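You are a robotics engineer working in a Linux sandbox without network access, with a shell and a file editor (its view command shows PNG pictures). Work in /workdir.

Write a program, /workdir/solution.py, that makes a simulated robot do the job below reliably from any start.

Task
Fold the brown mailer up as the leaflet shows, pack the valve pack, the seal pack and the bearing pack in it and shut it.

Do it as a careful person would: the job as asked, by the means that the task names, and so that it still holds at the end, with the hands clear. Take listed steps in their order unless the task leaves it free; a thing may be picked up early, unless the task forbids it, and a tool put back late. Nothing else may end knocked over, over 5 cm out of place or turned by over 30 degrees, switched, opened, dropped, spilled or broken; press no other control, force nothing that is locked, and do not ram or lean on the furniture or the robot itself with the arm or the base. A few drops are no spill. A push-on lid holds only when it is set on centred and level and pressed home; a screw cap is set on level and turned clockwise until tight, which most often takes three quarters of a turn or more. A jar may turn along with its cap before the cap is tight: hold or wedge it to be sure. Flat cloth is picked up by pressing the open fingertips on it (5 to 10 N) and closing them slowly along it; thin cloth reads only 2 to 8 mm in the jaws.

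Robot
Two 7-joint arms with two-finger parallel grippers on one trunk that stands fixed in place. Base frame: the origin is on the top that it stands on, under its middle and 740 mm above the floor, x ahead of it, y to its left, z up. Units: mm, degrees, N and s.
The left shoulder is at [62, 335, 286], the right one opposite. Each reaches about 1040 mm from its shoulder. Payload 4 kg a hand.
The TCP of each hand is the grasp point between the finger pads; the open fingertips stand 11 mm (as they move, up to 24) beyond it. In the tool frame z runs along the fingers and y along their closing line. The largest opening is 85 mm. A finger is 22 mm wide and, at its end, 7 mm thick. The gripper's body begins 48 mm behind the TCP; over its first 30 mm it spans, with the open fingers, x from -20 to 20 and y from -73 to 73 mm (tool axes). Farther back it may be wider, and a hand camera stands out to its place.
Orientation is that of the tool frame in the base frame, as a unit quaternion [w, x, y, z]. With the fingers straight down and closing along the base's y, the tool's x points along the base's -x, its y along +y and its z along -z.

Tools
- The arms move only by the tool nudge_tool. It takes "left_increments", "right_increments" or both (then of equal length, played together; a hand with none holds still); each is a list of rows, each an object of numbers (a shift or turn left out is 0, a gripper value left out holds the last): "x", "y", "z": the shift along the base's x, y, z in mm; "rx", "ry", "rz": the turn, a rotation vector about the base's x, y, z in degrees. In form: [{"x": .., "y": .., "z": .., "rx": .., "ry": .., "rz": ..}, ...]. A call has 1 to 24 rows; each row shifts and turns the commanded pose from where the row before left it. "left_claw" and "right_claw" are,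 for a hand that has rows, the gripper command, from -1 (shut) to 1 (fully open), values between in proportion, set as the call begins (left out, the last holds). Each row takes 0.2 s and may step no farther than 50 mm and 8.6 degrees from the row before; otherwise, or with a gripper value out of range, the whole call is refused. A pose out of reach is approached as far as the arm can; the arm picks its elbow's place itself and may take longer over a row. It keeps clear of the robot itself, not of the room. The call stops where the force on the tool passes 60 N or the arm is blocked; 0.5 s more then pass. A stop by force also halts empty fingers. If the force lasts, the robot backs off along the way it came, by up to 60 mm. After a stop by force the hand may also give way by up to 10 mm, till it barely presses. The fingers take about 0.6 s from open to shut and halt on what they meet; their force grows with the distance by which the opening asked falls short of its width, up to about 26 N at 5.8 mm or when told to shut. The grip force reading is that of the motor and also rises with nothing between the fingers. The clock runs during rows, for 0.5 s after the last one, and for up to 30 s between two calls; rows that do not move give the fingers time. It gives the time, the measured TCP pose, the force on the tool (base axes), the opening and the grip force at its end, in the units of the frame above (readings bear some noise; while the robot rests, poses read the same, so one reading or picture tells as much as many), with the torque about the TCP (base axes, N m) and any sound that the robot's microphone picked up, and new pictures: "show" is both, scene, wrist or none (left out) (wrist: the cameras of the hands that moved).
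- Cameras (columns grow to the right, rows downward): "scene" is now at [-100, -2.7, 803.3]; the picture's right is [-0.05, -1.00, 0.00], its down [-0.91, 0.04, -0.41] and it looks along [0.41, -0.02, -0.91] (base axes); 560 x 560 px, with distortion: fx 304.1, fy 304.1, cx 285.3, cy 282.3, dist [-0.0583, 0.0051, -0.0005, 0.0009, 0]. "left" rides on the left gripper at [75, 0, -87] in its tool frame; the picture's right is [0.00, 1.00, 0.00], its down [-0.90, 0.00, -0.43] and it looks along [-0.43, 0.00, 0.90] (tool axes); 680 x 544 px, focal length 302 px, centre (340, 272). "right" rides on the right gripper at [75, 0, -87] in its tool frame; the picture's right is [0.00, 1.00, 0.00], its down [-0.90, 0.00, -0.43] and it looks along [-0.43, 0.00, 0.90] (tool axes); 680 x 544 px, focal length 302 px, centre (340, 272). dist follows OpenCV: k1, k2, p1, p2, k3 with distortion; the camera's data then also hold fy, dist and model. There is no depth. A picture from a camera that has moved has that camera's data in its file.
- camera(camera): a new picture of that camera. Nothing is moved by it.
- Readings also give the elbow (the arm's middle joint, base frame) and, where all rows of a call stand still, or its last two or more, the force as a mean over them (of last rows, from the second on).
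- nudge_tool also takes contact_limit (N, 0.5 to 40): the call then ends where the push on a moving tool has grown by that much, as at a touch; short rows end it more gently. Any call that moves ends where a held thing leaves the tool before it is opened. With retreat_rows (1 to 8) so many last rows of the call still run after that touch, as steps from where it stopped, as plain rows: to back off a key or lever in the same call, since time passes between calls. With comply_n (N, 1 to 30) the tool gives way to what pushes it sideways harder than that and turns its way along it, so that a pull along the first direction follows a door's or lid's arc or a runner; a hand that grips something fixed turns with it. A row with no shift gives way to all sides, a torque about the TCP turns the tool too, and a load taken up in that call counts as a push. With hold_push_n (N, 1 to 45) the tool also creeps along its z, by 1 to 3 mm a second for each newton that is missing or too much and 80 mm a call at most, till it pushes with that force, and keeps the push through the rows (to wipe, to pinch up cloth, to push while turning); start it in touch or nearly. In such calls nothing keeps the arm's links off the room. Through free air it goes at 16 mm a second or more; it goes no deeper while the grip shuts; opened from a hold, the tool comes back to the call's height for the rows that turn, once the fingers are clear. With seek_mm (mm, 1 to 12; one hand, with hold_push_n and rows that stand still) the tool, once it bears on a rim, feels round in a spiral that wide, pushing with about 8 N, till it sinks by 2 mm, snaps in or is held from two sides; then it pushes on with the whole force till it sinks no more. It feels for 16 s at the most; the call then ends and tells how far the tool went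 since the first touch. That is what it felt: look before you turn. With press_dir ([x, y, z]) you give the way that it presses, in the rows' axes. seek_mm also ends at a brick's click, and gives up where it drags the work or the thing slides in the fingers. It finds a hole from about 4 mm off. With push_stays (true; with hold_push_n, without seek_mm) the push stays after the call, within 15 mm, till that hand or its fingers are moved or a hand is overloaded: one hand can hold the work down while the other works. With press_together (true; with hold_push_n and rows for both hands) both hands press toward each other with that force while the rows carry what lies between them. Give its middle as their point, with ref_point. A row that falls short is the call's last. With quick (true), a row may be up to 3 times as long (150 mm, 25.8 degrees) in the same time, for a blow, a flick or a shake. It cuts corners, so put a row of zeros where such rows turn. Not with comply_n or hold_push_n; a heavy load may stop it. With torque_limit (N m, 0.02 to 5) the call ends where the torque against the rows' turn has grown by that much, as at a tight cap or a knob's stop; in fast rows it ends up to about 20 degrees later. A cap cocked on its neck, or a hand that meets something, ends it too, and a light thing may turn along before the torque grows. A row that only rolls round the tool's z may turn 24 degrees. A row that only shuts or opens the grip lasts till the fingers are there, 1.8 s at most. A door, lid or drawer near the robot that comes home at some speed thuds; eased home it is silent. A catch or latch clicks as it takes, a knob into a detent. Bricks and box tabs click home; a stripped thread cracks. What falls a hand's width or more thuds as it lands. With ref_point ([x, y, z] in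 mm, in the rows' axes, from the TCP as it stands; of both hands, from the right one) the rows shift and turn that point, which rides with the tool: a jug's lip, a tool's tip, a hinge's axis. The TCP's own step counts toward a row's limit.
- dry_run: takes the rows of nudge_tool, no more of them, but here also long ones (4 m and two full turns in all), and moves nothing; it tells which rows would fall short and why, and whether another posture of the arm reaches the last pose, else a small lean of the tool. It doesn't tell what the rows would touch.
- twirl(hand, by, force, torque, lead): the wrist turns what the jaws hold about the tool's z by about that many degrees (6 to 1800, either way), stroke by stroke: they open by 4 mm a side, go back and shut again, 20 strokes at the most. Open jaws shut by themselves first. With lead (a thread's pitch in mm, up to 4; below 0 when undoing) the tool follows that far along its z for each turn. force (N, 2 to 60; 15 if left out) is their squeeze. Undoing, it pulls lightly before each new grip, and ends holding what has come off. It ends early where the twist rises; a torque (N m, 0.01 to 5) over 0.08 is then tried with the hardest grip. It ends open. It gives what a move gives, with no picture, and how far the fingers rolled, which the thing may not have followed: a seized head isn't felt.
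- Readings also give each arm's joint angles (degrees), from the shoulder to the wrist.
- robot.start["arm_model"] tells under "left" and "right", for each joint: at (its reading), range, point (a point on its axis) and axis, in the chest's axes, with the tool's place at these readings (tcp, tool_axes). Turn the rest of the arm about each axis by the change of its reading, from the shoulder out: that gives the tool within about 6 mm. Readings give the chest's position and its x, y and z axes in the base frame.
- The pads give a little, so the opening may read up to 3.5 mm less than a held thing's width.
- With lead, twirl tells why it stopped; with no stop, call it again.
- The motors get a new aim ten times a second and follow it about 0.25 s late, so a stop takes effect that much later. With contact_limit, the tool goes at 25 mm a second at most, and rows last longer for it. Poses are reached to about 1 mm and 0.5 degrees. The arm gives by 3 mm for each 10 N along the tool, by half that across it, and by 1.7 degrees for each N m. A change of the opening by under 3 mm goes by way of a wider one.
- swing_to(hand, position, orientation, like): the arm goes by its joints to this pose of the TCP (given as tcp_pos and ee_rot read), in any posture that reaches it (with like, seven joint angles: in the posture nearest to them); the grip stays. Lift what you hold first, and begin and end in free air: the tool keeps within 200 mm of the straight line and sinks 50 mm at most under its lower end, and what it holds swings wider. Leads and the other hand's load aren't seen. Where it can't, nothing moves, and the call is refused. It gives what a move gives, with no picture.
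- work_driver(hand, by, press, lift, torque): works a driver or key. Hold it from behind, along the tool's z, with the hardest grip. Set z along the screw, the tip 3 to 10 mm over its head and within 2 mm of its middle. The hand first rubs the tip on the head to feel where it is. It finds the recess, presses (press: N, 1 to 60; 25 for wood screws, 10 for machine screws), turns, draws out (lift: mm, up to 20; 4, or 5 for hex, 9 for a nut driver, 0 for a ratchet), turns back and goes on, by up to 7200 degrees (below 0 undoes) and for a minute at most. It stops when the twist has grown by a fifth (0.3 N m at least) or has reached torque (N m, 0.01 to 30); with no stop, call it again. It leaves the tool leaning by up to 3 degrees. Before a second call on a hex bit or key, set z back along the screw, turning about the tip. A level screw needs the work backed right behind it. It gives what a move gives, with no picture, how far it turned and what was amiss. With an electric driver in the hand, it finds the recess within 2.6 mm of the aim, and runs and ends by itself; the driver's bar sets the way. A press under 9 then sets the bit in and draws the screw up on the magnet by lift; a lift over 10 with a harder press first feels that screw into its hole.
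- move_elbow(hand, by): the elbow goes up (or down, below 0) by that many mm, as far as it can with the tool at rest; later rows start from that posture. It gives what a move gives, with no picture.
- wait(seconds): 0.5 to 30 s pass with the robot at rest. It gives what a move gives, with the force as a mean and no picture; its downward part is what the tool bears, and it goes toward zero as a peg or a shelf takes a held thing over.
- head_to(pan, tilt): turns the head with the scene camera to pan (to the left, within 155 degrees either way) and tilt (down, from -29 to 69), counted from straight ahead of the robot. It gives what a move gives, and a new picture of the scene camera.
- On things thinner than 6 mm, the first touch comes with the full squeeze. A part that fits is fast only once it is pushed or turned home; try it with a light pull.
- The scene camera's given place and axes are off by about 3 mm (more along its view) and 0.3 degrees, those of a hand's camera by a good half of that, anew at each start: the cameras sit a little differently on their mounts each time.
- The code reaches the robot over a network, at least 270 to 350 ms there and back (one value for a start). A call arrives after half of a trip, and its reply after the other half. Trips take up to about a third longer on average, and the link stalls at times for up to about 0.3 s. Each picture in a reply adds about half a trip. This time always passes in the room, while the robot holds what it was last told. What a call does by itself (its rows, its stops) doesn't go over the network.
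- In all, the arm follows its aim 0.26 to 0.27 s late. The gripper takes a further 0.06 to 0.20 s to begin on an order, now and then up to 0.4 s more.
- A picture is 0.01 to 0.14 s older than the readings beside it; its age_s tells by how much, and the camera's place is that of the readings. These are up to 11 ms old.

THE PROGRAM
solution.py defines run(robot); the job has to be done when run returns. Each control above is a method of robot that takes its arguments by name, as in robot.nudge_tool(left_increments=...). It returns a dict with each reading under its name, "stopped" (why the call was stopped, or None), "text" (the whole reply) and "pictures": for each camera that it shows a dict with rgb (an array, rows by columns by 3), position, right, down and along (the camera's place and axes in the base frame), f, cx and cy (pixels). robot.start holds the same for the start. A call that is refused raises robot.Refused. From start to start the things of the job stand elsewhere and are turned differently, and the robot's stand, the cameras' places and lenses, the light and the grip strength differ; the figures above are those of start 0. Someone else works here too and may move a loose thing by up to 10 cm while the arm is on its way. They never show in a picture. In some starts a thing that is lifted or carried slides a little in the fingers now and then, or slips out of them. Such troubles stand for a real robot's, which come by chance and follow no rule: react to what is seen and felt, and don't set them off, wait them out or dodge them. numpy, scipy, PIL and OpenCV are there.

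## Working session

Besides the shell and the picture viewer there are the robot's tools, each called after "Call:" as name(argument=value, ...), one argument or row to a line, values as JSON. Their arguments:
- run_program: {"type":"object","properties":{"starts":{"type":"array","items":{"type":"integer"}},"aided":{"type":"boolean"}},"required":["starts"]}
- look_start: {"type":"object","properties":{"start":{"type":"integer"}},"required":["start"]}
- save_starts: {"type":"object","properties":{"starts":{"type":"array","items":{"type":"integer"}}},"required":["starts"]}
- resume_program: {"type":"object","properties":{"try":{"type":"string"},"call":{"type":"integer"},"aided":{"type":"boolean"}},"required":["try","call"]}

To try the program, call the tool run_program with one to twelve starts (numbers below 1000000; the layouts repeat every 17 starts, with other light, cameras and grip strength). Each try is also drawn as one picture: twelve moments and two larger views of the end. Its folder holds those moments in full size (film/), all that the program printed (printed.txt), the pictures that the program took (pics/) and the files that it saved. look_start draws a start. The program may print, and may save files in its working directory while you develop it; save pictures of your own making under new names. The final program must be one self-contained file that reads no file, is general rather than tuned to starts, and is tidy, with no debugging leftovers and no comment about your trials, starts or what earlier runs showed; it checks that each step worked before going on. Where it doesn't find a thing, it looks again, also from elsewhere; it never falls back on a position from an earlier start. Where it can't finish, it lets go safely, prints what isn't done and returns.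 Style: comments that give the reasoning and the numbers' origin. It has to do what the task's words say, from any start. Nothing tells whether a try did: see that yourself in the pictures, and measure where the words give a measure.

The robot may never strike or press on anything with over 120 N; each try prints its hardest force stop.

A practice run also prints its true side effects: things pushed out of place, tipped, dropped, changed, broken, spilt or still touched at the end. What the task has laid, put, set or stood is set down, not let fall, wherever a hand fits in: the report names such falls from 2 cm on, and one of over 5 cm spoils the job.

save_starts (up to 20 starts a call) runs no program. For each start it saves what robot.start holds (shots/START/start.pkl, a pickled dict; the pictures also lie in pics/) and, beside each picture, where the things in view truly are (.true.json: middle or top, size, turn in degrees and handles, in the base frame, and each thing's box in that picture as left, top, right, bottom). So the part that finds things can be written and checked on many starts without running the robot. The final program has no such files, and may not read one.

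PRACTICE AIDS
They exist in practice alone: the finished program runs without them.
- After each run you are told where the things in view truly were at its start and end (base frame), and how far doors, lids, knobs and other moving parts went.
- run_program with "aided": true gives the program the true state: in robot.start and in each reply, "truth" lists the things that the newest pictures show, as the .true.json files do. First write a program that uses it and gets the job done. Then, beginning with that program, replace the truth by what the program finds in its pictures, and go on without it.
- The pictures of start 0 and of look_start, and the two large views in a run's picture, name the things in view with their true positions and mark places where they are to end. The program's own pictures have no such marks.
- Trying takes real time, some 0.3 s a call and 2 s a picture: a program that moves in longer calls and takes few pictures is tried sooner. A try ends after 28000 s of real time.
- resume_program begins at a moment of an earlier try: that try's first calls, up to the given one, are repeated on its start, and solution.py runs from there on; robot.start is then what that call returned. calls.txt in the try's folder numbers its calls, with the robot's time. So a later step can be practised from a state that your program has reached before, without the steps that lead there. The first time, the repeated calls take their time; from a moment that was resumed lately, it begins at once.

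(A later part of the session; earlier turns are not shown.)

View /workdir/pics/m2.png

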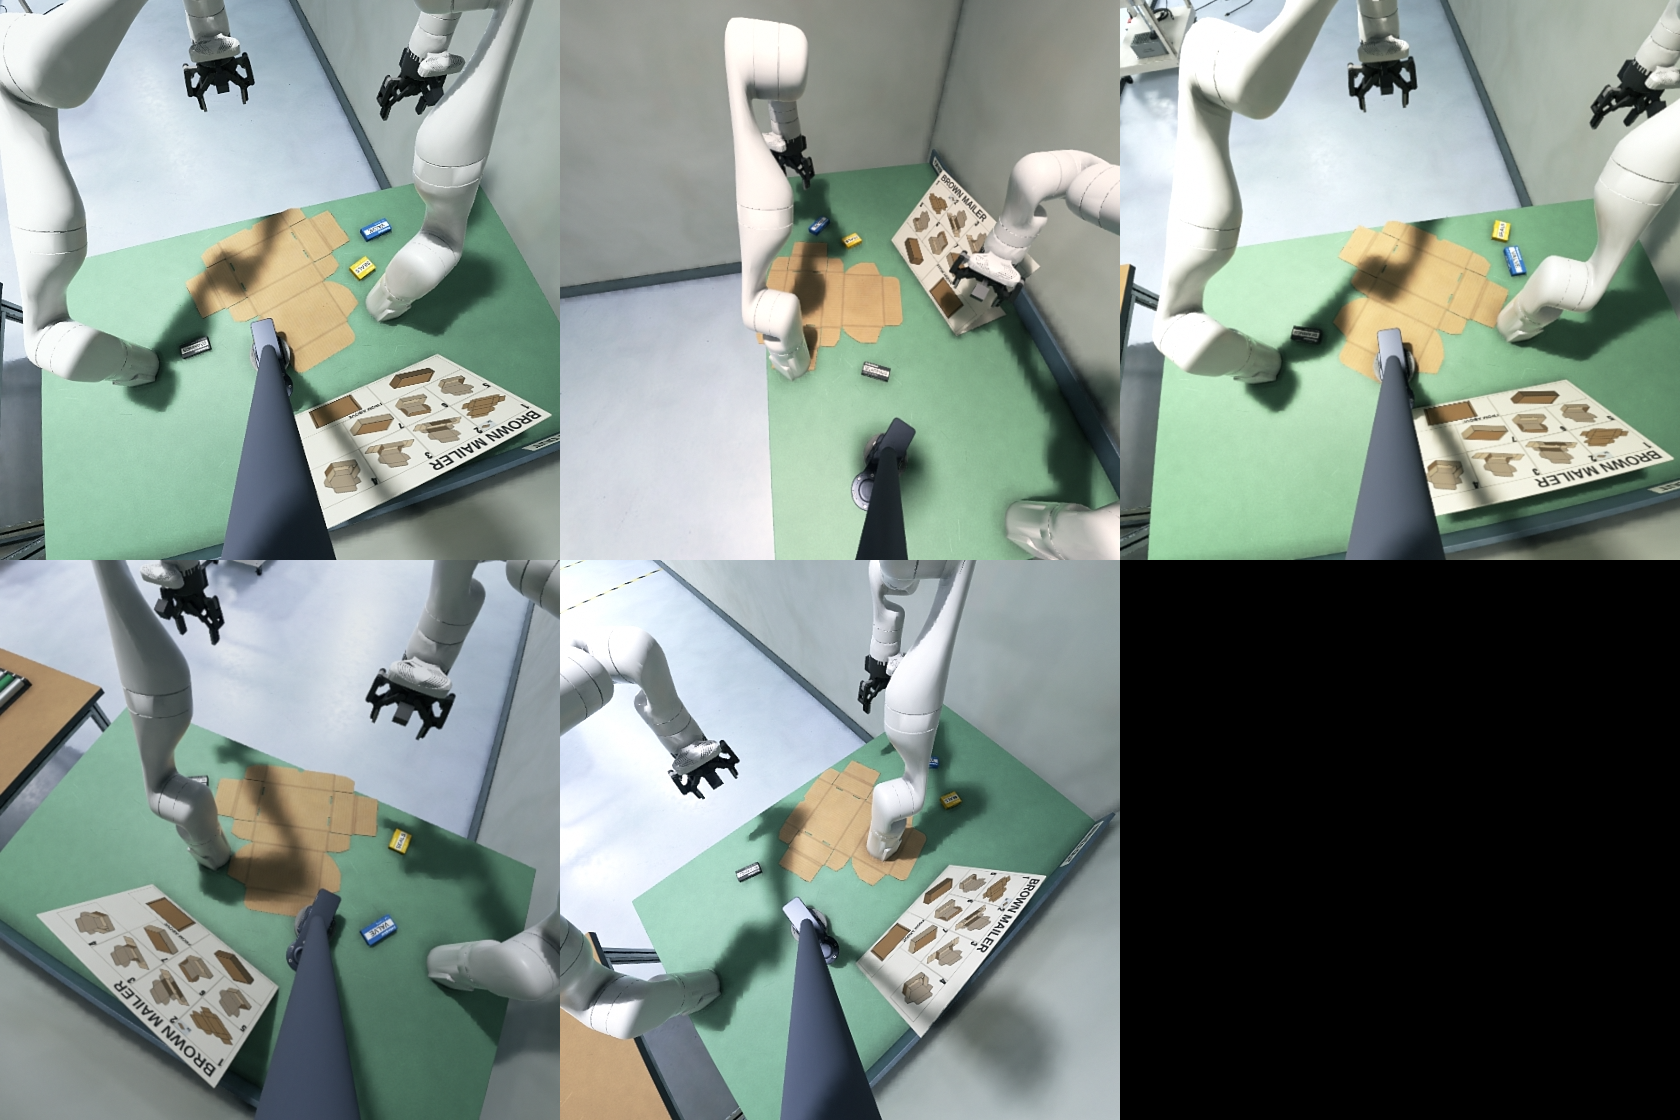

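```bash
cd /workdir; python3 -c "
import json
for i in (6,10):
  for t in json.load(open(f'shots/{i}/pics/000_scene.true.json'))['things']: print(t)
" | cut -c1-330 | head -24; python3 -c "
from PIL import Image
W=Image.new('RGB',(680*2,544*2))
for k,(i,c) in enumerate([(6,'left'),(10,'left'),(13,'right'),(5,'right')]): W.paste(Image.open(f'/workdir/shots/{i}/pics/000_{c}.png'),((k%2)*680,(k//2)*544))
W.save('/workdir/pics/m3.png')"
```

```text
{'name': 'brown mailer', 'centre': [128.0, -138.0, 2.0], 'size': [216.0, 133.0, 3.0], 'yaw': -92.0, 'tilt': 0, 'foot_top_z': [0.0, 3.0], 'box': [272, 279, 357, 336]}
{'name': 'valve pack', 'centre': [91.0, 211.0, 10.0], 'size': [85.0, 40.0, 20.0], 'yaw': 97.0, 'tilt': 0, 'foot_top_z': [0.0, 20.0], 'box': [172, 331, 208, 357]}
{'name': 'brown mailer inside', 'top': [132.0, -139.0, 3.0], 'size': [172.0, 106.0], 'yaw': -92.0}
{'name': 'seal pack', 'centre': [377.0, 52.0, 9.0], 'size': [60.0, 45.0, 17.0], 'yaw': 171.0, 'tilt': 0, 'foot_top_z': [0.0, 17.0], 'box': [226, 231, 241, 251]}
{'name': 'bearing pack', 'centre': [250.0, -430.0, 9.0], 'size': [75.0, 35.0, 17.0], 'yaw': 32.0, 'tilt': 0, 'foot_top_z': [0.0, 17.0], 'box': [384, 237, 412, 261]}
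{'name': 'brown mailer left lid wing', 'centre': [328.0, -24.0, 2.0], 'handles': [[343.0, -2.0, 2.0]], 'moves': 'turns', 'axis': [1.0, -0.03, 0.0], 'pivot': [324.0, -48.0, 2.0], 'now': 0.0, 'shut_open': [90.0, 0.0], 'box': [250, 235, 273, 269]}
{'name': 'leaflet', 'centre': [572.0, -74.0, 133.0], 'size': [420.0, 193.0, 265.0], 'yaw': -90.0, 'tilt': 0, 'foot_top_z': [0.0, 265.0], 'box': [172, 93, 332, 221]}
{'name': 'brown mailer tuck flap', 'centre': [415.0, -148.0, 2.0], 'handles': [[435.0, -148.0, 2.0]], 'moves': 'turns', 'axis': [-0.03, -1.0, 0.0], 'pivot': [387.0, -147.0, 2.0], 'now': -0.0, 'shut_open': [90.0, 0.0], 'box': [266, 210, 326, 232]}
{'name': 'brown mailer lid', 'centre': [322.0, -145.0, 2.0], 'moves': 'turns', 'axis': [-0.03, -1.0, 0.0], 'pivot': [257.0, -143.0, 2.0], 'now': -0.0, 'shut_open': [90.0, 0.0], 'box': [266, 224, 337, 270]}
{'name': 'brown mailer left back ear', 'centre': [229.0, -7.0, 2.0], 'handles': [[226.0, 18.0, 2.0]], 'moves': 'turns', 'axis': [1.0, -0.03, 0.0], 'pivot': [230.0, -37.0, 2.0], 'now': 0.0, 'shut_open': [90.0, 0.0], 'box': [250, 271, 273, 293]}
{'name': 'brown mailer back wall', 'centre': [226.0, -142.0, 2.0], 'moves': 'turns', 'axis': [-0.03, -1.0, 0.0], 'pivot': [195.0, -141.0, 2.0], 'now': -0.0, 'shut_open': [90.0, 0.0], 'box': [270, 259, 345, 291]}
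{'name': 'brown mailer left outer wall', 'centre': [133.0, 2.0, 2.0], 'moves': 'turns', 'axis': [1.0, -0.03, 0.0], 'pivot': [132.0, -30.0, 2.0], 'now': 0.0, 'shut_open': [90.0, 0.0], 'box': [250, 291, 278, 341]}
{'name': 'brown mailer left wall top', 'centre': [134.0, 36.0, 2.0], 'moves': 'turns', 'axis': [1.0, -0.03, 0.0], 'pivot': [134.0, 33.0, 2.0], 'now': 0.0, 'shut_open': [90.0, 0.0], 'box': [248, 295, 256, 340]}
{'name': 'brown mailer left inner wall', 'centre': [135.0, 71.0, 2.0], 'handles': [[136.0, 94.0, 2.0]], 'moves': 'turns', 'axis': [1.0, -0.03, 0.0], 'pivot': [134.0, 40.0, 2.0], 'now': 0.0, 'shut_open': [90.0, 0.0], 'box': [226, 296, 254, 343]}
{'name': 'brown mailer right lid wing', 'centre': [320.0, -265.0, 2.0], 'handles': [[334.0, -288.0, 2.0]], 'moves': 'turns', 'axis': [-1.0, 0.03, 0.0], 'pivot': [318.0, -242.0, 2.0], 'now': 0.0, 'shut_open': [90.0, 0.0], 'box': [328, 226, 349, 259]}
{'name': 'brown mailer right back ear', 'centre': [220.0, -276.0, 2.0], 'handles': [[216.0, -301.0, 2.0]], 'moves': 'turns', 'axis': [-1.0, 0.03, 0.0], 'pivot': [223.0, -246.0, 2.0], 'now': 0.0, 'shut_open': [90.0, 0.0], 'box': [340, 259, 365, 278]}
{'name': 'brown mailer', 'centre': [185.0, -153.0, 2.0], 'size': [216.0, 133.0, 3.0], 'yaw': -85.0, 'tilt': 0, 'foot_top_z': [0.0, 3.0], 'box': [268, 250, 362, 318]}
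{'name': 'valve pack', 'centre': [43.0, 184.0, 10.0], 'size': [85.0, 40.0, 20.0], 'yaw': -47.0, 'tilt': 0, 'foot_top_z': [0.0, 20.0], 'box': [172, 344, 210, 384]}
{'name': 'brown mailer inside', 'top': [189.0, -153.0, 3.0], 'size': [172.0, 106.0], 'yaw': -85.0}
{'name': 'seal pack', 'centre': [245.0, 156.0, 9.0], 'size': [60.0, 45.0, 17.0], 'yaw': 175.0, 'tilt': 0, 'foot_top_z': [0.0, 17.0], 'box': [185, 272, 204, 297]}
{'name': 'bearing pack', 'centre': [254.0, -447.0, 9.0], 'size': [75.0, 35.0, 17.0], 'yaw': -15.0, 'tilt': 0, 'foot_top_z': [0.0, 17.0], 'box': [404, 225, 420, 252]}
{'name': 'brown mailer left lid wing', 'centre': [370.0, -16.0, 2.0], 'handles': [[382.0, 8.0, 2.0]], 'moves': 'turns', 'axis': [1.0, 0.09, 0.0], 'pivot': [369.0, -40.0, 2.0], 'now': 0.0, 'shut_open': [90.0, 0.0], 'box': [237, 213, 265, 250]}
{'name': 'brown mailer lid', 'centre': [379.0, -136.0, 2.0], 'moves': 'turns', 'axis': [0.09, -1.0, 0.0], 'pivot': [314.0, -142.0, 2.0], 'now': -0.0, 'shut_open': [90.0, 0.0], 'box': [253, 195, 332, 250]}
{'name': 'brown mailer left back ear', 'centre': [270.0, -11.0, 2.0], 'handles': [[264.0, 14.0, 2.0]], 'moves': 'turns', 'axis': [1.0, 0.09, 0.0], 'pivot': [274.0, -40.0, 2.0], 'now': 0.0, 'shut_open': [90.0, 0.0], 'box': [242, 252, 268, 276]}
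```

View /workdir/pics/m3.png

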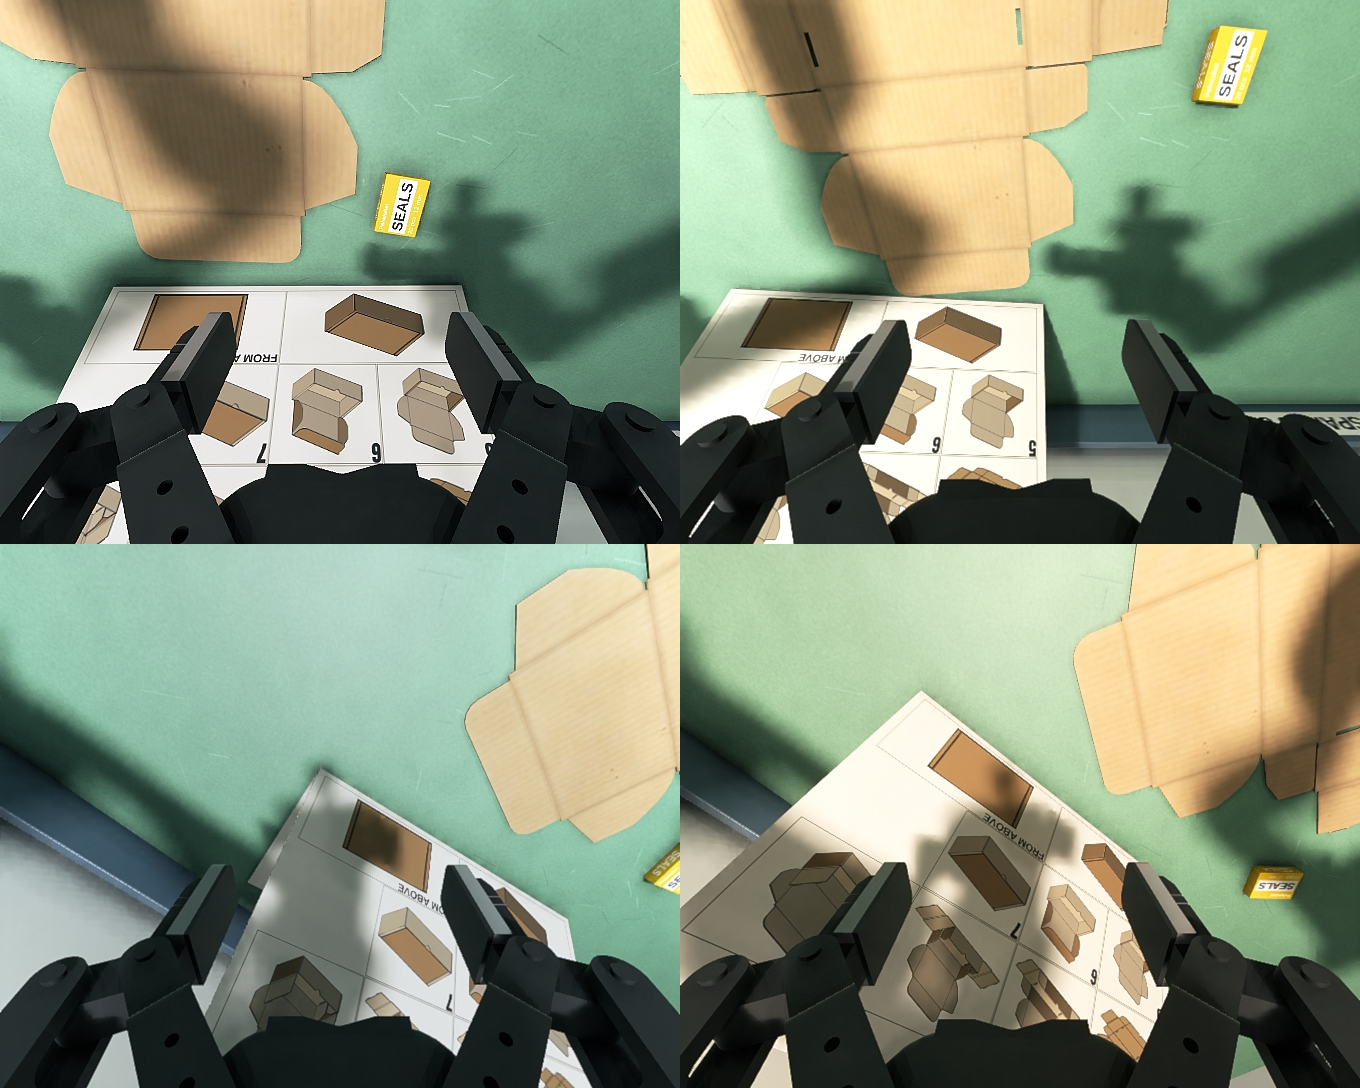

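```bash
mkdir -p /workdir/dev; cd /workdir; cat > dev/base0.py <<'EOF'
import numpy as np, cv2, json, pickle, time
from scipy.spatial.transform import Rotation as Rot
from PIL import Image
def unit(v):
    v=np.asarray(v,float); return v/np.linalg.norm(v)
def qR(q): return Rot.from_quat([q[1],q[2],q[3],q[0]]).as_matrix()
def Rq(R):
    q=Rot.from_matrix(R).as_quat(); return [float(q[3]),float(q[0]),float(q[1]),float(q[2])]
def frame(z,x):
    z=unit(z); x=np.asarray(x,float); x=unit(x-z*(x@z)); return np.column_stack([x,np.cross(z,x),z])
class Bot:
    def __init__(s,robot):
        s.r=robot; s.last=robot.start
        s.cmd={h:s.pose(h) for h in('left','right')}
    def pose(s,h): return np.array(s.last[h+'_tcp_pos'],float),qR(s.last[h+'_ee_rot'])
    def go(s,h,p,R,claw=None,step=45,**kw):
        p0,R0=s.cmd[h]; p=np.array(p,float)
        rv=Rot.from_matrix(R@R0.T).as_rotvec(degrees=True); d=p-p0
        n=int(max(1,np.ceil(np.linalg.norm(d)/step),np.ceil(np.linalg.norm(rv)/8)))
        row=dict(zip(('x','y','z','rx','ry','rz'),[float(v) for v in np.r_[d,rv]/n]))
        while n>0:
            k=min(n,24); n-=k
            a={h+'_increments':[row]*k}
            if claw is not None: a[h+'_claw']=claw
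            s.last=s.r.nudge_tool(**a,**kw)
            if s.last['stopped']: print('stopped',s.last['stopped']); break
        s.cmd[h]=(p,R)
        print(h,'want',p.round(1),'got',s.last[h+'_tcp_pos'],s.last[h+'_contact_force'])
        return s.last
    def shot(s,c,name):
        r=s.r.camera(camera=c); p=r['pictures'][c]
        Image.fromarray(p['rgb']).save(name+'.png'); return p
EOF
cat dev/base0.py > solution.py; cat >> solution.py <<'EOF'
def camto(cam,look,up):
    # tool pose for a camera place
    al=unit(look); dn=-np.asarray(up,float); dn=unit(dn-al*(dn@al)); rt=np.cross(dn,al)
    C=np.column_stack([rt,dn,al]); Ct=np.column_stack([[0,1,0],unit([-.9025,0,-.4305]),unit([-.4305,0,.9025])])
    R=C@Ct.T
    return np.array(cam)-R@np.array([75,0,-87.]),R
def run(robot):
    b=Bot(robot)
    print([m for m in dir(robot) if not m.startswith('_')])
    print(robot.start.get('truth'))
    R=frame([0,0,-1],[-1,0,0])
    b.go('left',[376,-11,400],R)
    # leaflet
    for k,(y,z) in enumerate([(-74,0),(30,0),(-170,0)]):
        p,R=camto([400,y,360],[0.62,0,-0.78],[-1,0,0])
        b.go('left',p,R); b.shot('left',f'leaf{k}')
    for k,(y,z) in enumerate([(-74,0),(30,0),(-170,0)]):
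        p,R=camto([440,y,330],[0.75,0,-0.66],[-1,0,0])
        b.go('left',p,R); b.shot('left',f'leafb{k}')
    print(b.last['text'])
EOF
```

```text
(no output)
```

Call:
run_program(
  starts=[6],
  aided=true,
)

```text
start 6: the program ran to its end; ended at 17 s after 13 calls; force stops 0; side effects: none; picture: runs/002_start6/film.png
truly, at the start (base frame, mm): brown mailer middle [128.0, -138.0, 2.0], turned -92.0 degrees; valve pack middle [91.0, 211.0, 10.0], turned 97.0 degrees; brown mailer inside top [132.0, -139.0, 3.0], turned -92.0 degrees; seal pack middle [377.0, 52.0, 9.0], turned 171.0 degrees; bearing pack middle [250.0, -430.0, 9.0], turned 32.0 degrees; brown mailer left lid wing middle [328.0, -24.0, 2.0], turned to 0.0 degrees (shut 90.0, open 0.0); leaflet middle [572.0, -74.0, 133.0], turned -90.0 degrees; brown mailer tuck flap middle [415.0, -148.0, 2.0], turned to -0.0 degrees (shut 90.0, open 0.0); brown mailer lid middle [322.0, -145.0, 2.0], turned to -0.0 degrees (shut 90.0, open 0.0); brown mailer left back ear middle [229.0, -7.0, 2.0], turned to 0.0 degrees (shut 90.0, open 0.0); brown mailer back wall middle [226.0, -142.0, 2.0], turned to -0.0 degrees (shut 90.0, open 0.0); brown mailer left outer wall middle [133.0, 2.0, 2.0], turned to 0.0 degrees (shut 90.0, open 0.0); brown mailer left wall top middle [134.0, 36.0, 2.0], turned to 0.0 degrees (shut 90.0, open 0.0); brown mailer left inner wall middle [135.0, 71.0, 2.0], turned to 0.0 degrees (shut 90.0, open 0.0); brown mailer right lid wing middle [320.0, -265.0, 2.0], turned to 0.0 degrees (shut 90.0, open 0.0); brown mailer right back ear middle [220.0, -276.0, 2.0], turned to 0.0 degrees (shut 90.0, open 0.0)
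truly, at the end (base frame, mm): brown mailer middle [128.0, -138.0, 2.0], turned -92.0 degrees; valve pack middle [91.0, 211.0, 10.0], turned 97.0 degrees; brown mailer inside top [132.0, -139.0, 3.0], turned -92.0 degrees; seal pack middle [377.0, 52.0, 9.0], turned 171.0 degrees; bearing pack middle [250.0, -430.0, 9.0], turned 32.0 degrees; leaflet middle [572.0, -74.0, 133.0], turned -90.0 degrees; brown mailer tuck flap middle [415.0, -148.0, 2.0], turned to -0.0 degrees (shut 90.0, open 0.0); brown mailer lid middle [322.0, -145.0, 2.0], turned to -0.0 degrees (shut 90.0, open 0.0); brown mailer right lid wing middle [320.0, -265.0, 2.0], turned to 0.0 degrees (shut 90.0, open 0.0); brown mailer left lid wing middle [328.0, -24.0, 2.0], turned to 0.0 degrees (shut 90.0, open 0.0); brown mailer right back ear middle [220.0, -276.0, 2.0], turned to 0.0 degrees (shut 90.0, open 0.0); brown mailer back wall middle [226.0, -142.0, 2.0], turned to -0.0 degrees (shut 90.0, open 0.0); brown mailer right inner wall middle [121.0, -347.0, 2.0], turned to 0.0 degrees (shut 90.0, open 0.0); brown mailer right wall top middle [122.0, -313.0, 2.0], turned to 0.0 degrees (shut 90.0, open 0.0)
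truly, parts that move: brown mailer left lid wing turns from 90 (shut) to 0 (open) degrees: 0 at the start, 0 to 0 on the way, 0 at the end; brown mailer tuck flap turns from 90 (shut) to 0 (open) degrees: -0 at the start, -0 to -0 on the way, -0 at the end; brown mailer lid turns from 90 (shut) to 0 (open) degrees: -0 at the start, -0 to -0 on the way, -0 at the end; brown mailer left back ear turns from 90 (shut) to 0 (open) degrees: 0 at the start, 0 to 0 on the way, 0 at the end; brown mailer back wall turns from 90 (shut) to 0 (open) degrees: -0 at the start, -0 to -0 on the way, -0 at the end; brown mailer left outer wall turns from 90 (shut) to 0 (open) degrees: 0 at the start, 0 to 0 on the way, 0 at the end; brown mailer left wall top turns from 90 (shut) to 0 (open) degrees: 0 at the start, 0 to 0 on the way, 0 at the end; brown mailer left inner wall turns from 90 (shut) to 0 (open) degrees: 0 at the start, 0 to 0 on the way, 0 at the end
ack wall', 'centre': [226.0, -142.0, 2.0], 'moves': 'turns', 'axis': [-0.03, -1.0, 0.0], 'pivot': [195.0, -141.0, 2.0], 'now': -0.0, 'shut_open': [90.0, 0.0]}, {'name': 'brown mailer left outer wall', 'centre': [133.0, 2.0, 2.0], 'moves': 'turns', 'axis': [1.0, -0.03, 0.0], 'pivot': [132.0, -30.0, 2.0], 'now': 0.0, 'shut_open': [90.0, 0.0]}, {'name': 'brown mailer left wall top', 'centre': [134.0, 36.0, 2.0], 'moves': 'turns', 'axis': [1.0, -0.03, 0.0], 'pivot': [134.0, 33.0, 2.0], 'now': 0.0, 'shut_open': [90.0, 0.0]}, {'name': 'brown mailer left inner wall', 'centre': [135.0, 71.0, 2.0], 'handles': [[136.0, 94.0, 2.0]], 'moves': 'turns', 'axis': [1.0, -0.03, 0.0], 'pivot': [134.0, 40.0, 2.0], 'now': 0.0, 'shut_open': [90.0, 0.0]}, {'name': 'brown mailer right lid wing', 'centre': [320.0, -265.0, 2.0], 'handles': [[334.0, -288.0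, 2.0]], 'moves': 'turns', 'axis': [-1.0, 0.03, 0.0], 'pivot': [318.0, -242.0, 2.0], 'now': 0.0, 'shut_open': [90.0, 0.0]}, {'name': 'brown mailer right back ear', 'centre': [220.0, -276.0, 2.0], 'handles': [[216.0, -301.0, 2.0]], 'moves': 'turns', 'axis': [-1.0, 0.03, 0.0], 'pivot': [223.0, -246.0, 2.0], 'now': 0.0, 'shut_open': [90.0, 0.0]}]
left want [376. -11. 400.] got [375.3, -11.3, 400.0] [-0.1, -0.7, -0.4]
left want [492.6 -74.  292.1] got [492.5, -75.7, 291.8] [0.3, 0.0, -0.9]
left want [492.6  30.  292.1] got [492.1, 29.9, 293.2] [0.1, -0.6, 0.7]
left want [ 492.6 -170.   292.1] got [490.8, -172.1, 293.2] [0.2, 0.2, 0.3]
left want [543.2 -74.  279.5] got [542.2, -74.5, 280.3] [0.1, 0.1, 1.0]
left want [543.2  30.  279.5] got [541.9, 29.0, 278.9] [1.0, -0.8, 0.4]
left want [ 543.2 -170.   279.5] got [543.6, -171.4, 279.2] [-0.4, -0.3, -0.2]
time_s: 16.2
left_tcp_pos: [543.6, -171.4, 279.2]
left_ee_rot: [0.199, 0.0, 0.98, 0.003]
left_contact_force: [-0.4, -0.3, -0.2]
left_torque: [0.01, 0.06, 0.0]
left_gripper_width: 85.0
left_gripper_force: 0.0
left_joint angles: [56.8, 46.6, 7.5, 45.3, 13.2, 74.6, 125.7]
left_elbow: [231.1, 76.9, 574.2]
right_tcp_pos: [430.5, -492.1, 270.6]
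right_ee_rot: [0.0, -0.001, 1.0, 0.0]
right_contact_force: [-0.4, -0.4, -0.9]
right_torque: [0.01, 0.04, 0.01]
right_gripper_width: 85.0
right_gripper_force: 0.1
right_joint angles: [5.6, 17.0, 38.9, 96.6, -11.2, 70.3, -144.1]
right_elbow: [186.9, -322.9, 688.6]
left joints allow a turn about the tool's z of: [50.0, -330.0]
chest position: [-0.0, -0.2, 285.8]
chest axes: [[1.0, 0.0, 0.0], [0.0, 1.0, 0.0], [0.0, 0.0, 1.0]]
head pan, tilt: [-11.4, 67.6]
```

```bash
cd /workdir; ls -R runs/002_start6 | head -50; head -c 600 runs/002_start6/printed.txt; cat runs/002_start6/calls.txt | cut -c1-200; python3 -c "
from PIL import Image
W=Image.new('RGB',(1600,1400))
for k,n in enumerate(['leafb1','leafb2','leaf1','leaf2']): W.paste(Image.open(f'runs/002_start6/{n}.png').rotate(180).resize((800,640),Image.LANCZOS),((k%2)*800,(k//2)*640))
W.save('/workdir/pics/m3.png')"
```

```text
runs/002_start6:
calls.txt
film
film.png
leaf0.png
leaf1.png
leaf2.png
leafb0.png
leafb1.png
leafb2.png
pics
printed.txt
solution.py

runs/002_start6/film:
00_0s.png
01_0s.png
02_6s.png
03_6s.png
04_6s.png
05_11s.png
06_11s.png
07_17s.png
08_17s.png
09_17s.png
10_17s.png
11_17s.png

runs/002_start6/pics:
000_left.json
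000_left.png
000_right.json
000_right.png
000_scene.json
000_scene.png
003_left.json
003_left.png
006_left.json
006_left.png
008_left.json
008_left.png
011_left.json
011_left.png
013_left.json
013_left.png
015_left.json
015_left.png
['Refused', 'start']
[{'name': 'brown mailer', 'centre': [128.0, -138.0, 2.0], 'size': [216.0, 133.0, 3.0], 'yaw': -92.0, 'tilt': 0, 'foot_top_z': [0.0, 3.0]}, {'name': 'valve pack', 'centre': [91.0, 211.0, 10.0], 'size': [85.0, 40.0, 20.0], 'yaw': 97.0, 'tilt': 0, 'foot_top_z': [0.0, 20.0]}, {'name': 'brown mailer inside', 'top': [132.0, -139.0, 3.0], 'size': [172.0, 106.0], 'yaw': -92.0}, {'name': 'seal pack', 'centre': [377.0, 52.0, 9.0], 'size': [60.0, 45.0, 17.0], 'yaw': 171.0, 'tilt': 0, 'foot_top_z': [0.0, 17.0]}, {'name': 'bearing pack', 'centre': [250.0, -430.0, 9.0], 'size': [75.0, 31 1.6 s nudge_tool
2 3.2 s nudge_tool
3 3.6 s camera
4 5.8 s nudge_tool
5 6.1 s camera
6 8.5 s nudge_tool
7 8.9 s camera
8 11.1 s nudge_tool
9 11.4 s camera
10 13.4 s nudge_tool
11 13.8 s camera
12 16.2 s nudge_tool
13 16.6 s camera
```

View /workdir/pics/m3.png

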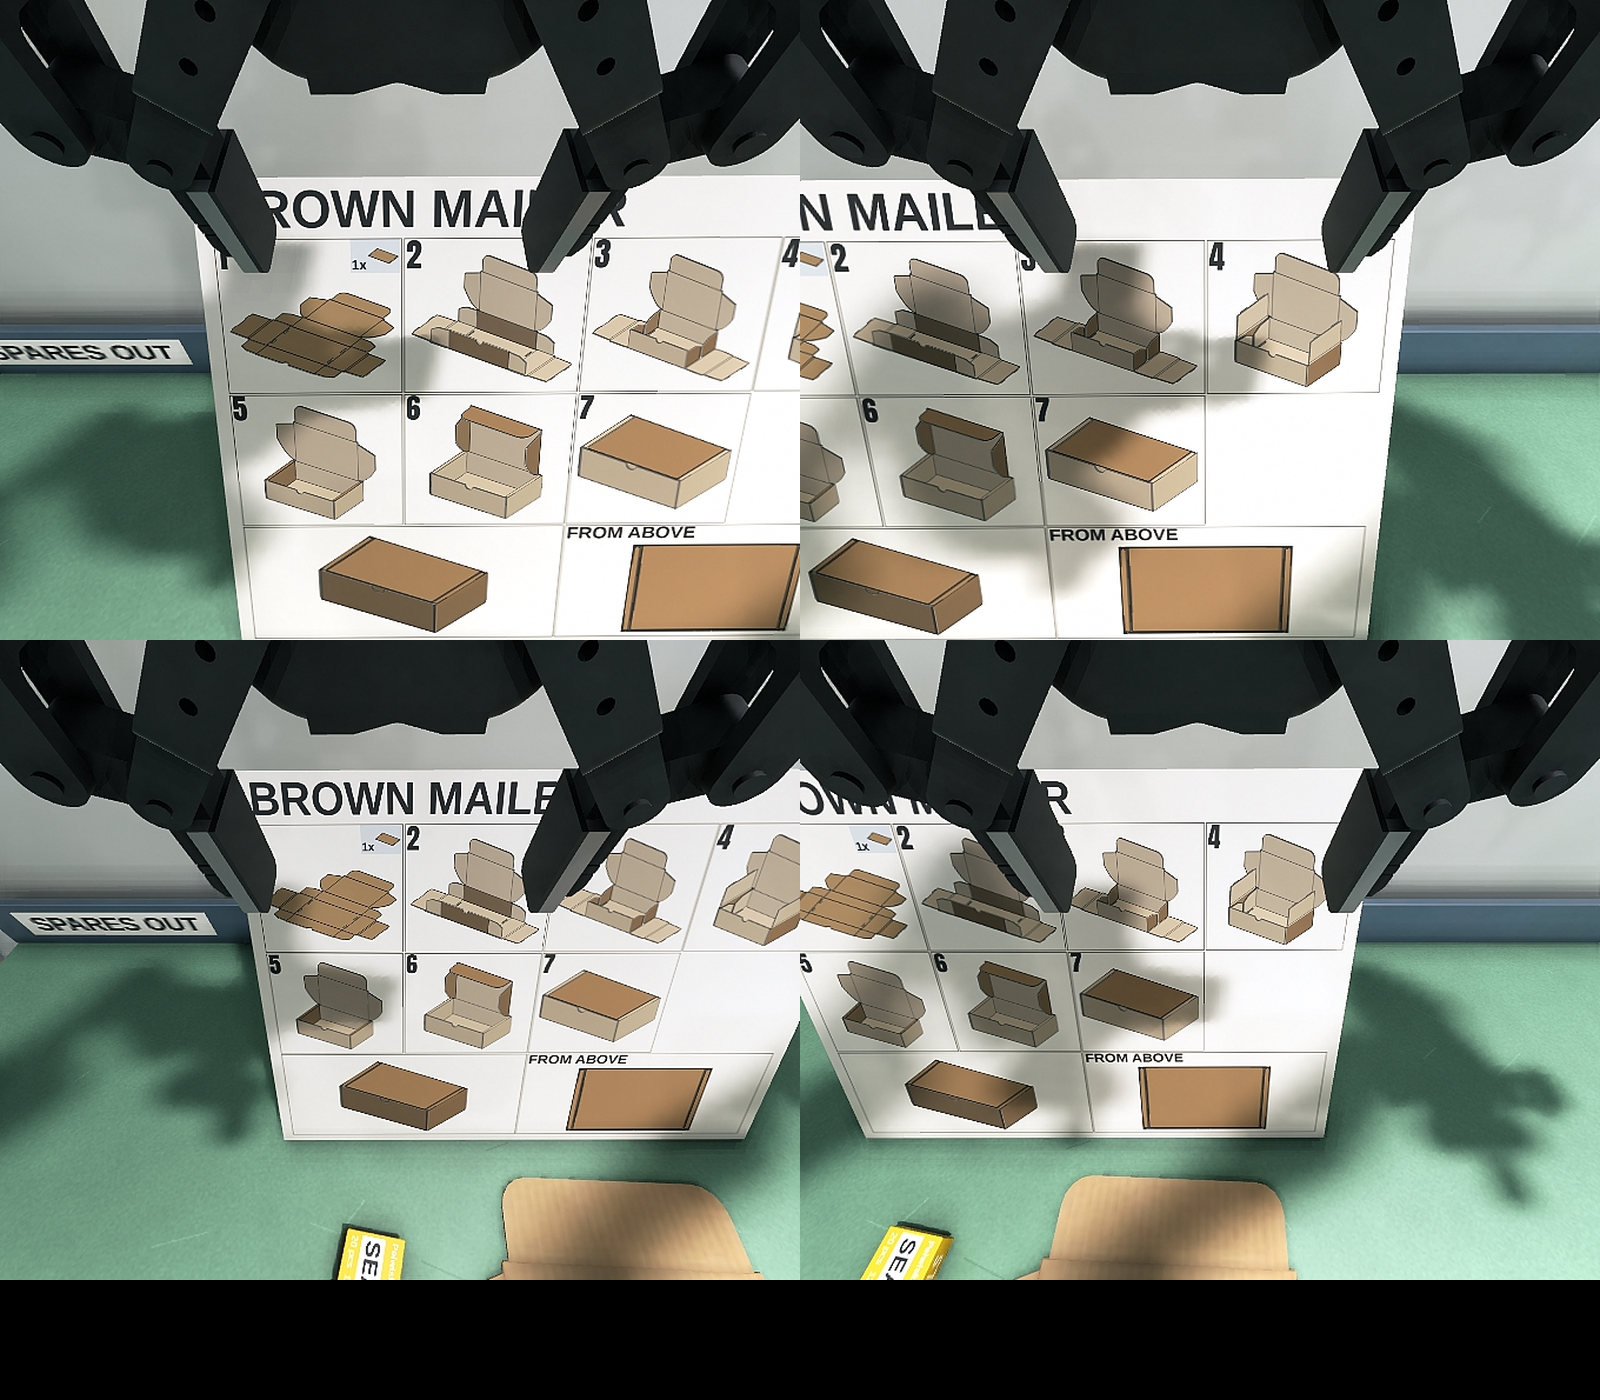

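```bash
cd /workdir; pip list 2>/dev/null | head -40; cat >> dev/base0.py <<'EOF'
def camto(cam,look,up):
    al=unit(look); dn=-np.asarray(up,float); dn=unit(dn-al*(dn@al)); rt=np.cross(dn,al)
    C=np.column_stack([rt,dn,al]); Ct=np.column_stack([[0,1,0],unit([-.9025,0,-.4305]),unit([-.4305,0,.9025])])
    R=C@Ct.T
    return np.array(cam)-R@np.array([75,0,-87.]),R
EOF
cat dev/base0.py > solution.py; cat >> solution.py <<'EOF'
def run(robot):
    b=Bot(robot)
    P=[]
    b.go('right',[450,-600,300],frame([0,0,-1],[-1,0,0]))
    for k,(x,y) in enumerate([(240,-60),(290,120),(330,-200),(130,-100)]):
        p,R=camto([x,y,290],[0.0,0,-1],[-1,0,0])
        b.go('left',p,R); P.append(b.shot('left',f'blank{k}')); print(b.last.get('truth'))
    p,R=camto([330,0,300],[-0.7,0,-0.7],[0,0,1])
    b.go('left',[450,50,300],frame([0,0,-1],[-1,0,0]))
    b.go('left',p,R); b.shot('left','post')
    pickle.dump(P,open('P.pkl','wb'))
    # look at the left gripper with the right camera
    b.go('left',[450,50,200],frame([0,0,-1],[0,1,0]),claw=-1)
    p,R=camto([450,-190,230],[0,1,0],[0,0,-1])
    print(p,R)
    b.go('right',[450,-400,300],frame([0,0,-1],[0,-1,0]))
    p,R=camto([450,-220,290],[0,1,-.2],[0,0,-1])
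    b.go('right',p,R); G=[]
    for k,c in enumerate([-1,0,1]):
        b.go('left',[450,50,200],frame([0,0,-1],[0,1,0]),claw=c); robot.wait(seconds=0.5)
        G.append((b.shot('right',f'grip{k}'),b.last['left_tcp_pos'],b.last['left_ee_rot'],b.last['left_gripper_width']))
    b.go('left',[450,50,200],frame([0,0,-1],[-1,0,0]),claw=-1); robot.wait(seconds=0.5)
    G.append((b.shot('right',f'grip3'),b.last['left_tcp_pos'],b.last['left_ee_rot'],b.last['left_gripper_width']))
    pickle.dump(G,open('G.pkl','wb'))
EOF
```

```text
(no output)
```

Call:
run_program(
  starts=[12],
)

```text
start 12: the program ran to its end; ended at 47 s after 27 calls; force stops 0; side effects: none; picture: runs/003_start12/film.png
truly, at the start (base frame, mm): brown mailer middle [265.0, -62.0, 2.0], turned 105.0 degrees; valve pack middle [279.0, -392.0, 10.0], turned 102.0 degrees; brown mailer inside top [262.0, -63.0, 3.0], turned 105.0 degrees; seal pack middle [171.0, -310.0, 9.0], turned 112.0 degrees; bearing pack middle [71.0, 183.0, 9.0], turned 96.0 degrees; brown mailer left inner wall middle [320.0, -264.0, 2.0], turned to 0.0 degrees (shut 90.0, open 0.0); brown mailer front wall middle [360.0, -36.0, 2.0], turned to 0.0 degrees (shut 90.0, open 0.0); brown mailer left front ear middle [394.0, -167.0, 2.0], turned to -0.0 degrees (shut 90.0, open 0.0); brown mailer left wall top middle [311.0, -231.0, 2.0], turned to 0.0 degrees (shut 90.0, open 0.0); brown mailer left outer wall middle [302.0, -197.0, 2.0], turned to 0.0 degrees (shut 90.0, open 0.0); brown mailer right front ear middle [324.0, 93.0, 2.0], turned to -0.0 degrees (shut 90.0, open 0.0); brown mailer left back ear middle [207.0, -217.0, 2.0], turned to 0.0 degrees (shut 90.0, open 0.0)
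truly, at the end (base frame, mm): brown mailer middle [265.0, -62.0, 2.0], turned 105.0 degrees; valve pack middle [279.0, -392.0, 10.0], turned 102.0 degrees; brown mailer inside top [262.0, -63.0, 3.0], turned 105.0 degrees; seal pack middle [171.0, -310.0, 9.0], turned 112.0 degrees; bearing pack middle [71.0, 183.0, 9.0], turned 96.0 degrees; brown mailer front wall middle [360.0, -36.0, 2.0], turned to 0.0 degrees (shut 90.0, open 0.0); brown mailer right front ear middle [324.0, 93.0, 2.0], turned to -0.0 degrees (shut 90.0, open 0.0); brown mailer right outer wall middle [229.0, 73.0, 2.0], turned to 0.0 degrees (shut 90.0, open 0.0); brown mailer left front ear middle [394.0, -167.0, 2.0], turned to -0.0 degrees (shut 90.0, open 0.0); brown mailer right wall top middle [220.0, 107.0, 2.0], turned to 0.0 degrees (shut 90.0, open 0.0); brown mailer right inner wall middle [211.0, 140.0, 2.0], turned to 0.0 degrees (shut 90.0, open 0.0); brown mailer left outer wall middle [302.0, -197.0, 2.0], turned to 0.0 degrees (shut 90.0, open 0.0); brown mailer left wall top middle [311.0, -231.0, 2.0], turned to 0.0 degrees (shut 90.0, open 0.0); brown mailer left inner wall middle [320.0, -264.0, 2.0], turned to 0.0 degrees (shut 90.0, open 0.0); brown mailer back wall middle [171.0, -87.0, 2.0], turned to -0.0 degrees (shut 90.0, open 0.0); brown mailer right back ear middle [137.0, 43.0, 2.0], turned to 0.0 degrees (shut 90.0, open 0.0)
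truly, parts that move: brown mailer left inner wall turns from 90 (shut) to 0 (open) degrees: 0 at the start, 0 to 0 on the way, 0 at the end; brown mailer front wall turns from 90 (shut) to 0 (open) degrees: 0 at the start, 0 to 0 on the way, 0 at the end; brown mailer left front ear turns from 90 (shut) to 0 (open) degrees: -0 at the start, -0 to -0 on the way, -0 at the end; brown mailer left wall top turns from 90 (shut) to 0 (open) degrees: 0 at the start, 0 to 0 on the way, 0 at the end; brown mailer left outer wall turns from 90 (shut) to 0 (open) degrees: 0 at the start, 0 to 0 on the way, 0 at the end; brown mailer right front ear turns from 90 (shut) to 0 (open) degrees: -0 at the start, -0 to -0 on the way, -0 at the end; brown mailer left back ear turns from 90 (shut) to 0 (open) degrees: 0 at the start, 0 to 0 on the way, 0 at the end; brown mailer back wall turns from 90 (shut) to 0 (open) degrees: -0 at the start, -0 to -0 on the way, -0 at the end
right want [ 450. -600.  300.] got [449.9, -600.9, 299.3] [0.0, 0.2, -0.7]
left want [270.2 -60.  179.2] got [270.5, -61.2, 179.0] [0.6, 0.6, -0.1]
None
left want [320.2 120.  179.2] got [320.7, 119.8, 179.4] [0.5, -0.2, -0.6]
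None
left want [ 360.2 -200.   179.2] got [360.4, -201.0, 179.0] [0.2, 0.2, 0.2]
None
left want [ 160.2 -100.   179.2] got [161.5, -100.0, 179.1] [0.2, -1.0, -0.4]
None
left want [450.  50. 300.] got [450.3, 50.6, 300.4] [1.0, 0.1, 0.6]
left want [273.    0.  200.3] got [272.8, -0.4, 200.4] [0.2, -0.5, 0.6]
left want [450.  50. 200.] got [449.9, 49.9, 200.4] [0.1, 0.2, 0.4]
[450.         -79.18594058 260.23647193] [[ 0.         -1.          0.        ]
 [-0.4305352   0.          0.90257379]
 [-0.90257379  0.         -0.4305352 ]]
right want [ 450. -400.  300.] got [449.8, -399.7, 299.5] [0.1, 0.2, 0.0]
right want [ 450.  -105.4  297.9] got [450.0, -104.4, 298.6] [0.2, 0.5, -0.1]
left want [450.  50. 200.] got [449.2, 49.8, 200.2] [-0.7, 0.4, -0.8]
left want [450.  50. 200.] got [449.2, 49.8, 200.2] [0.0, -0.5, 0.1]
left want [450.  50. 200.] got [449.2, 49.8, 200.1] [0.5, 0.0, -0.2]
left want [450.  50. 200.] got [449.6, 50.0, 199.9] [0.0, 0.0, 0.0]
```

```bash
cd /workdir; cat > dev/rect.py <<'EOF'
import numpy as np, cv2, pickle
from PIL import Image
P=pickle.load(open('runs/003_start12/P.pkl','rb'))
c=np.array([265,-62.]); a=np.radians(105)
U=np.array([np.cos(a),np.sin(a)]); V=np.array([-np.sin(a),np.cos(a)])
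S=3
us=np.arange(-260,260,1/S); vs=np.arange(330,-150,-1/S)
uu,vv=np.meshgrid(us,vs)
X=np.stack([c[0]+uu*U[0]+vv*V[0],c[1]+uu*U[1]+vv*V[1],np.full_like(uu,3)],-1)
outs=[];best=np.full(uu.shape,1e9);out=np.zeros(uu.shape+(3,),np.uint8)
for p in P:
    d=X-p['position']; z=d@p['along']; x=d@p['right']/z*p['f']+p['cx']; y=d@p['down']/z*p['f']+p['cy']
    im=cv2.remap(p['rgb'],x.astype('f4'),y.astype('f4'),cv2.INTER_CUBIC)
    sc=np.hypot(x-340,y-200); sc[(y>315)&(abs(x-340)>90)|(y>470)|(y<1)|(x<1)|(x>678)]=1e8
    m=sc<best; out[m]=im[m]; best[m]=sc[m]
for u in range(-250,251,50): cv2.putText(out,str(u),(int((u+260)*S),20),0,.5,(255,0,0),1); cv2.line(out,(int((u+260)*S),0),(int((u+260)*S),30),(255,0,0))
for v in range(-150,331,50): cv2.putText(out,str(v),(5,int((330-v)*S)),0,.5,(255,0,0),1); cv2.line(out,(0,int((330-v)*S)),(30,int((330-v)*S)),(255,0,0))
Image.fromarray(out).save('pics/rect.png')
W=Image.new('RGB',(680*2,544*2))
for k,n in enumerate(['post','grip0','grip2','grip3']): W.paste(Image.open(f'runs/003_start12/{n}.png').rotate(180 if k else 0),((k%2)*680,(k//2)*544))
W.save('/workdir/pics/m3.png')
EOF
python3 dev/rect.py
```

```text
(no output)
```

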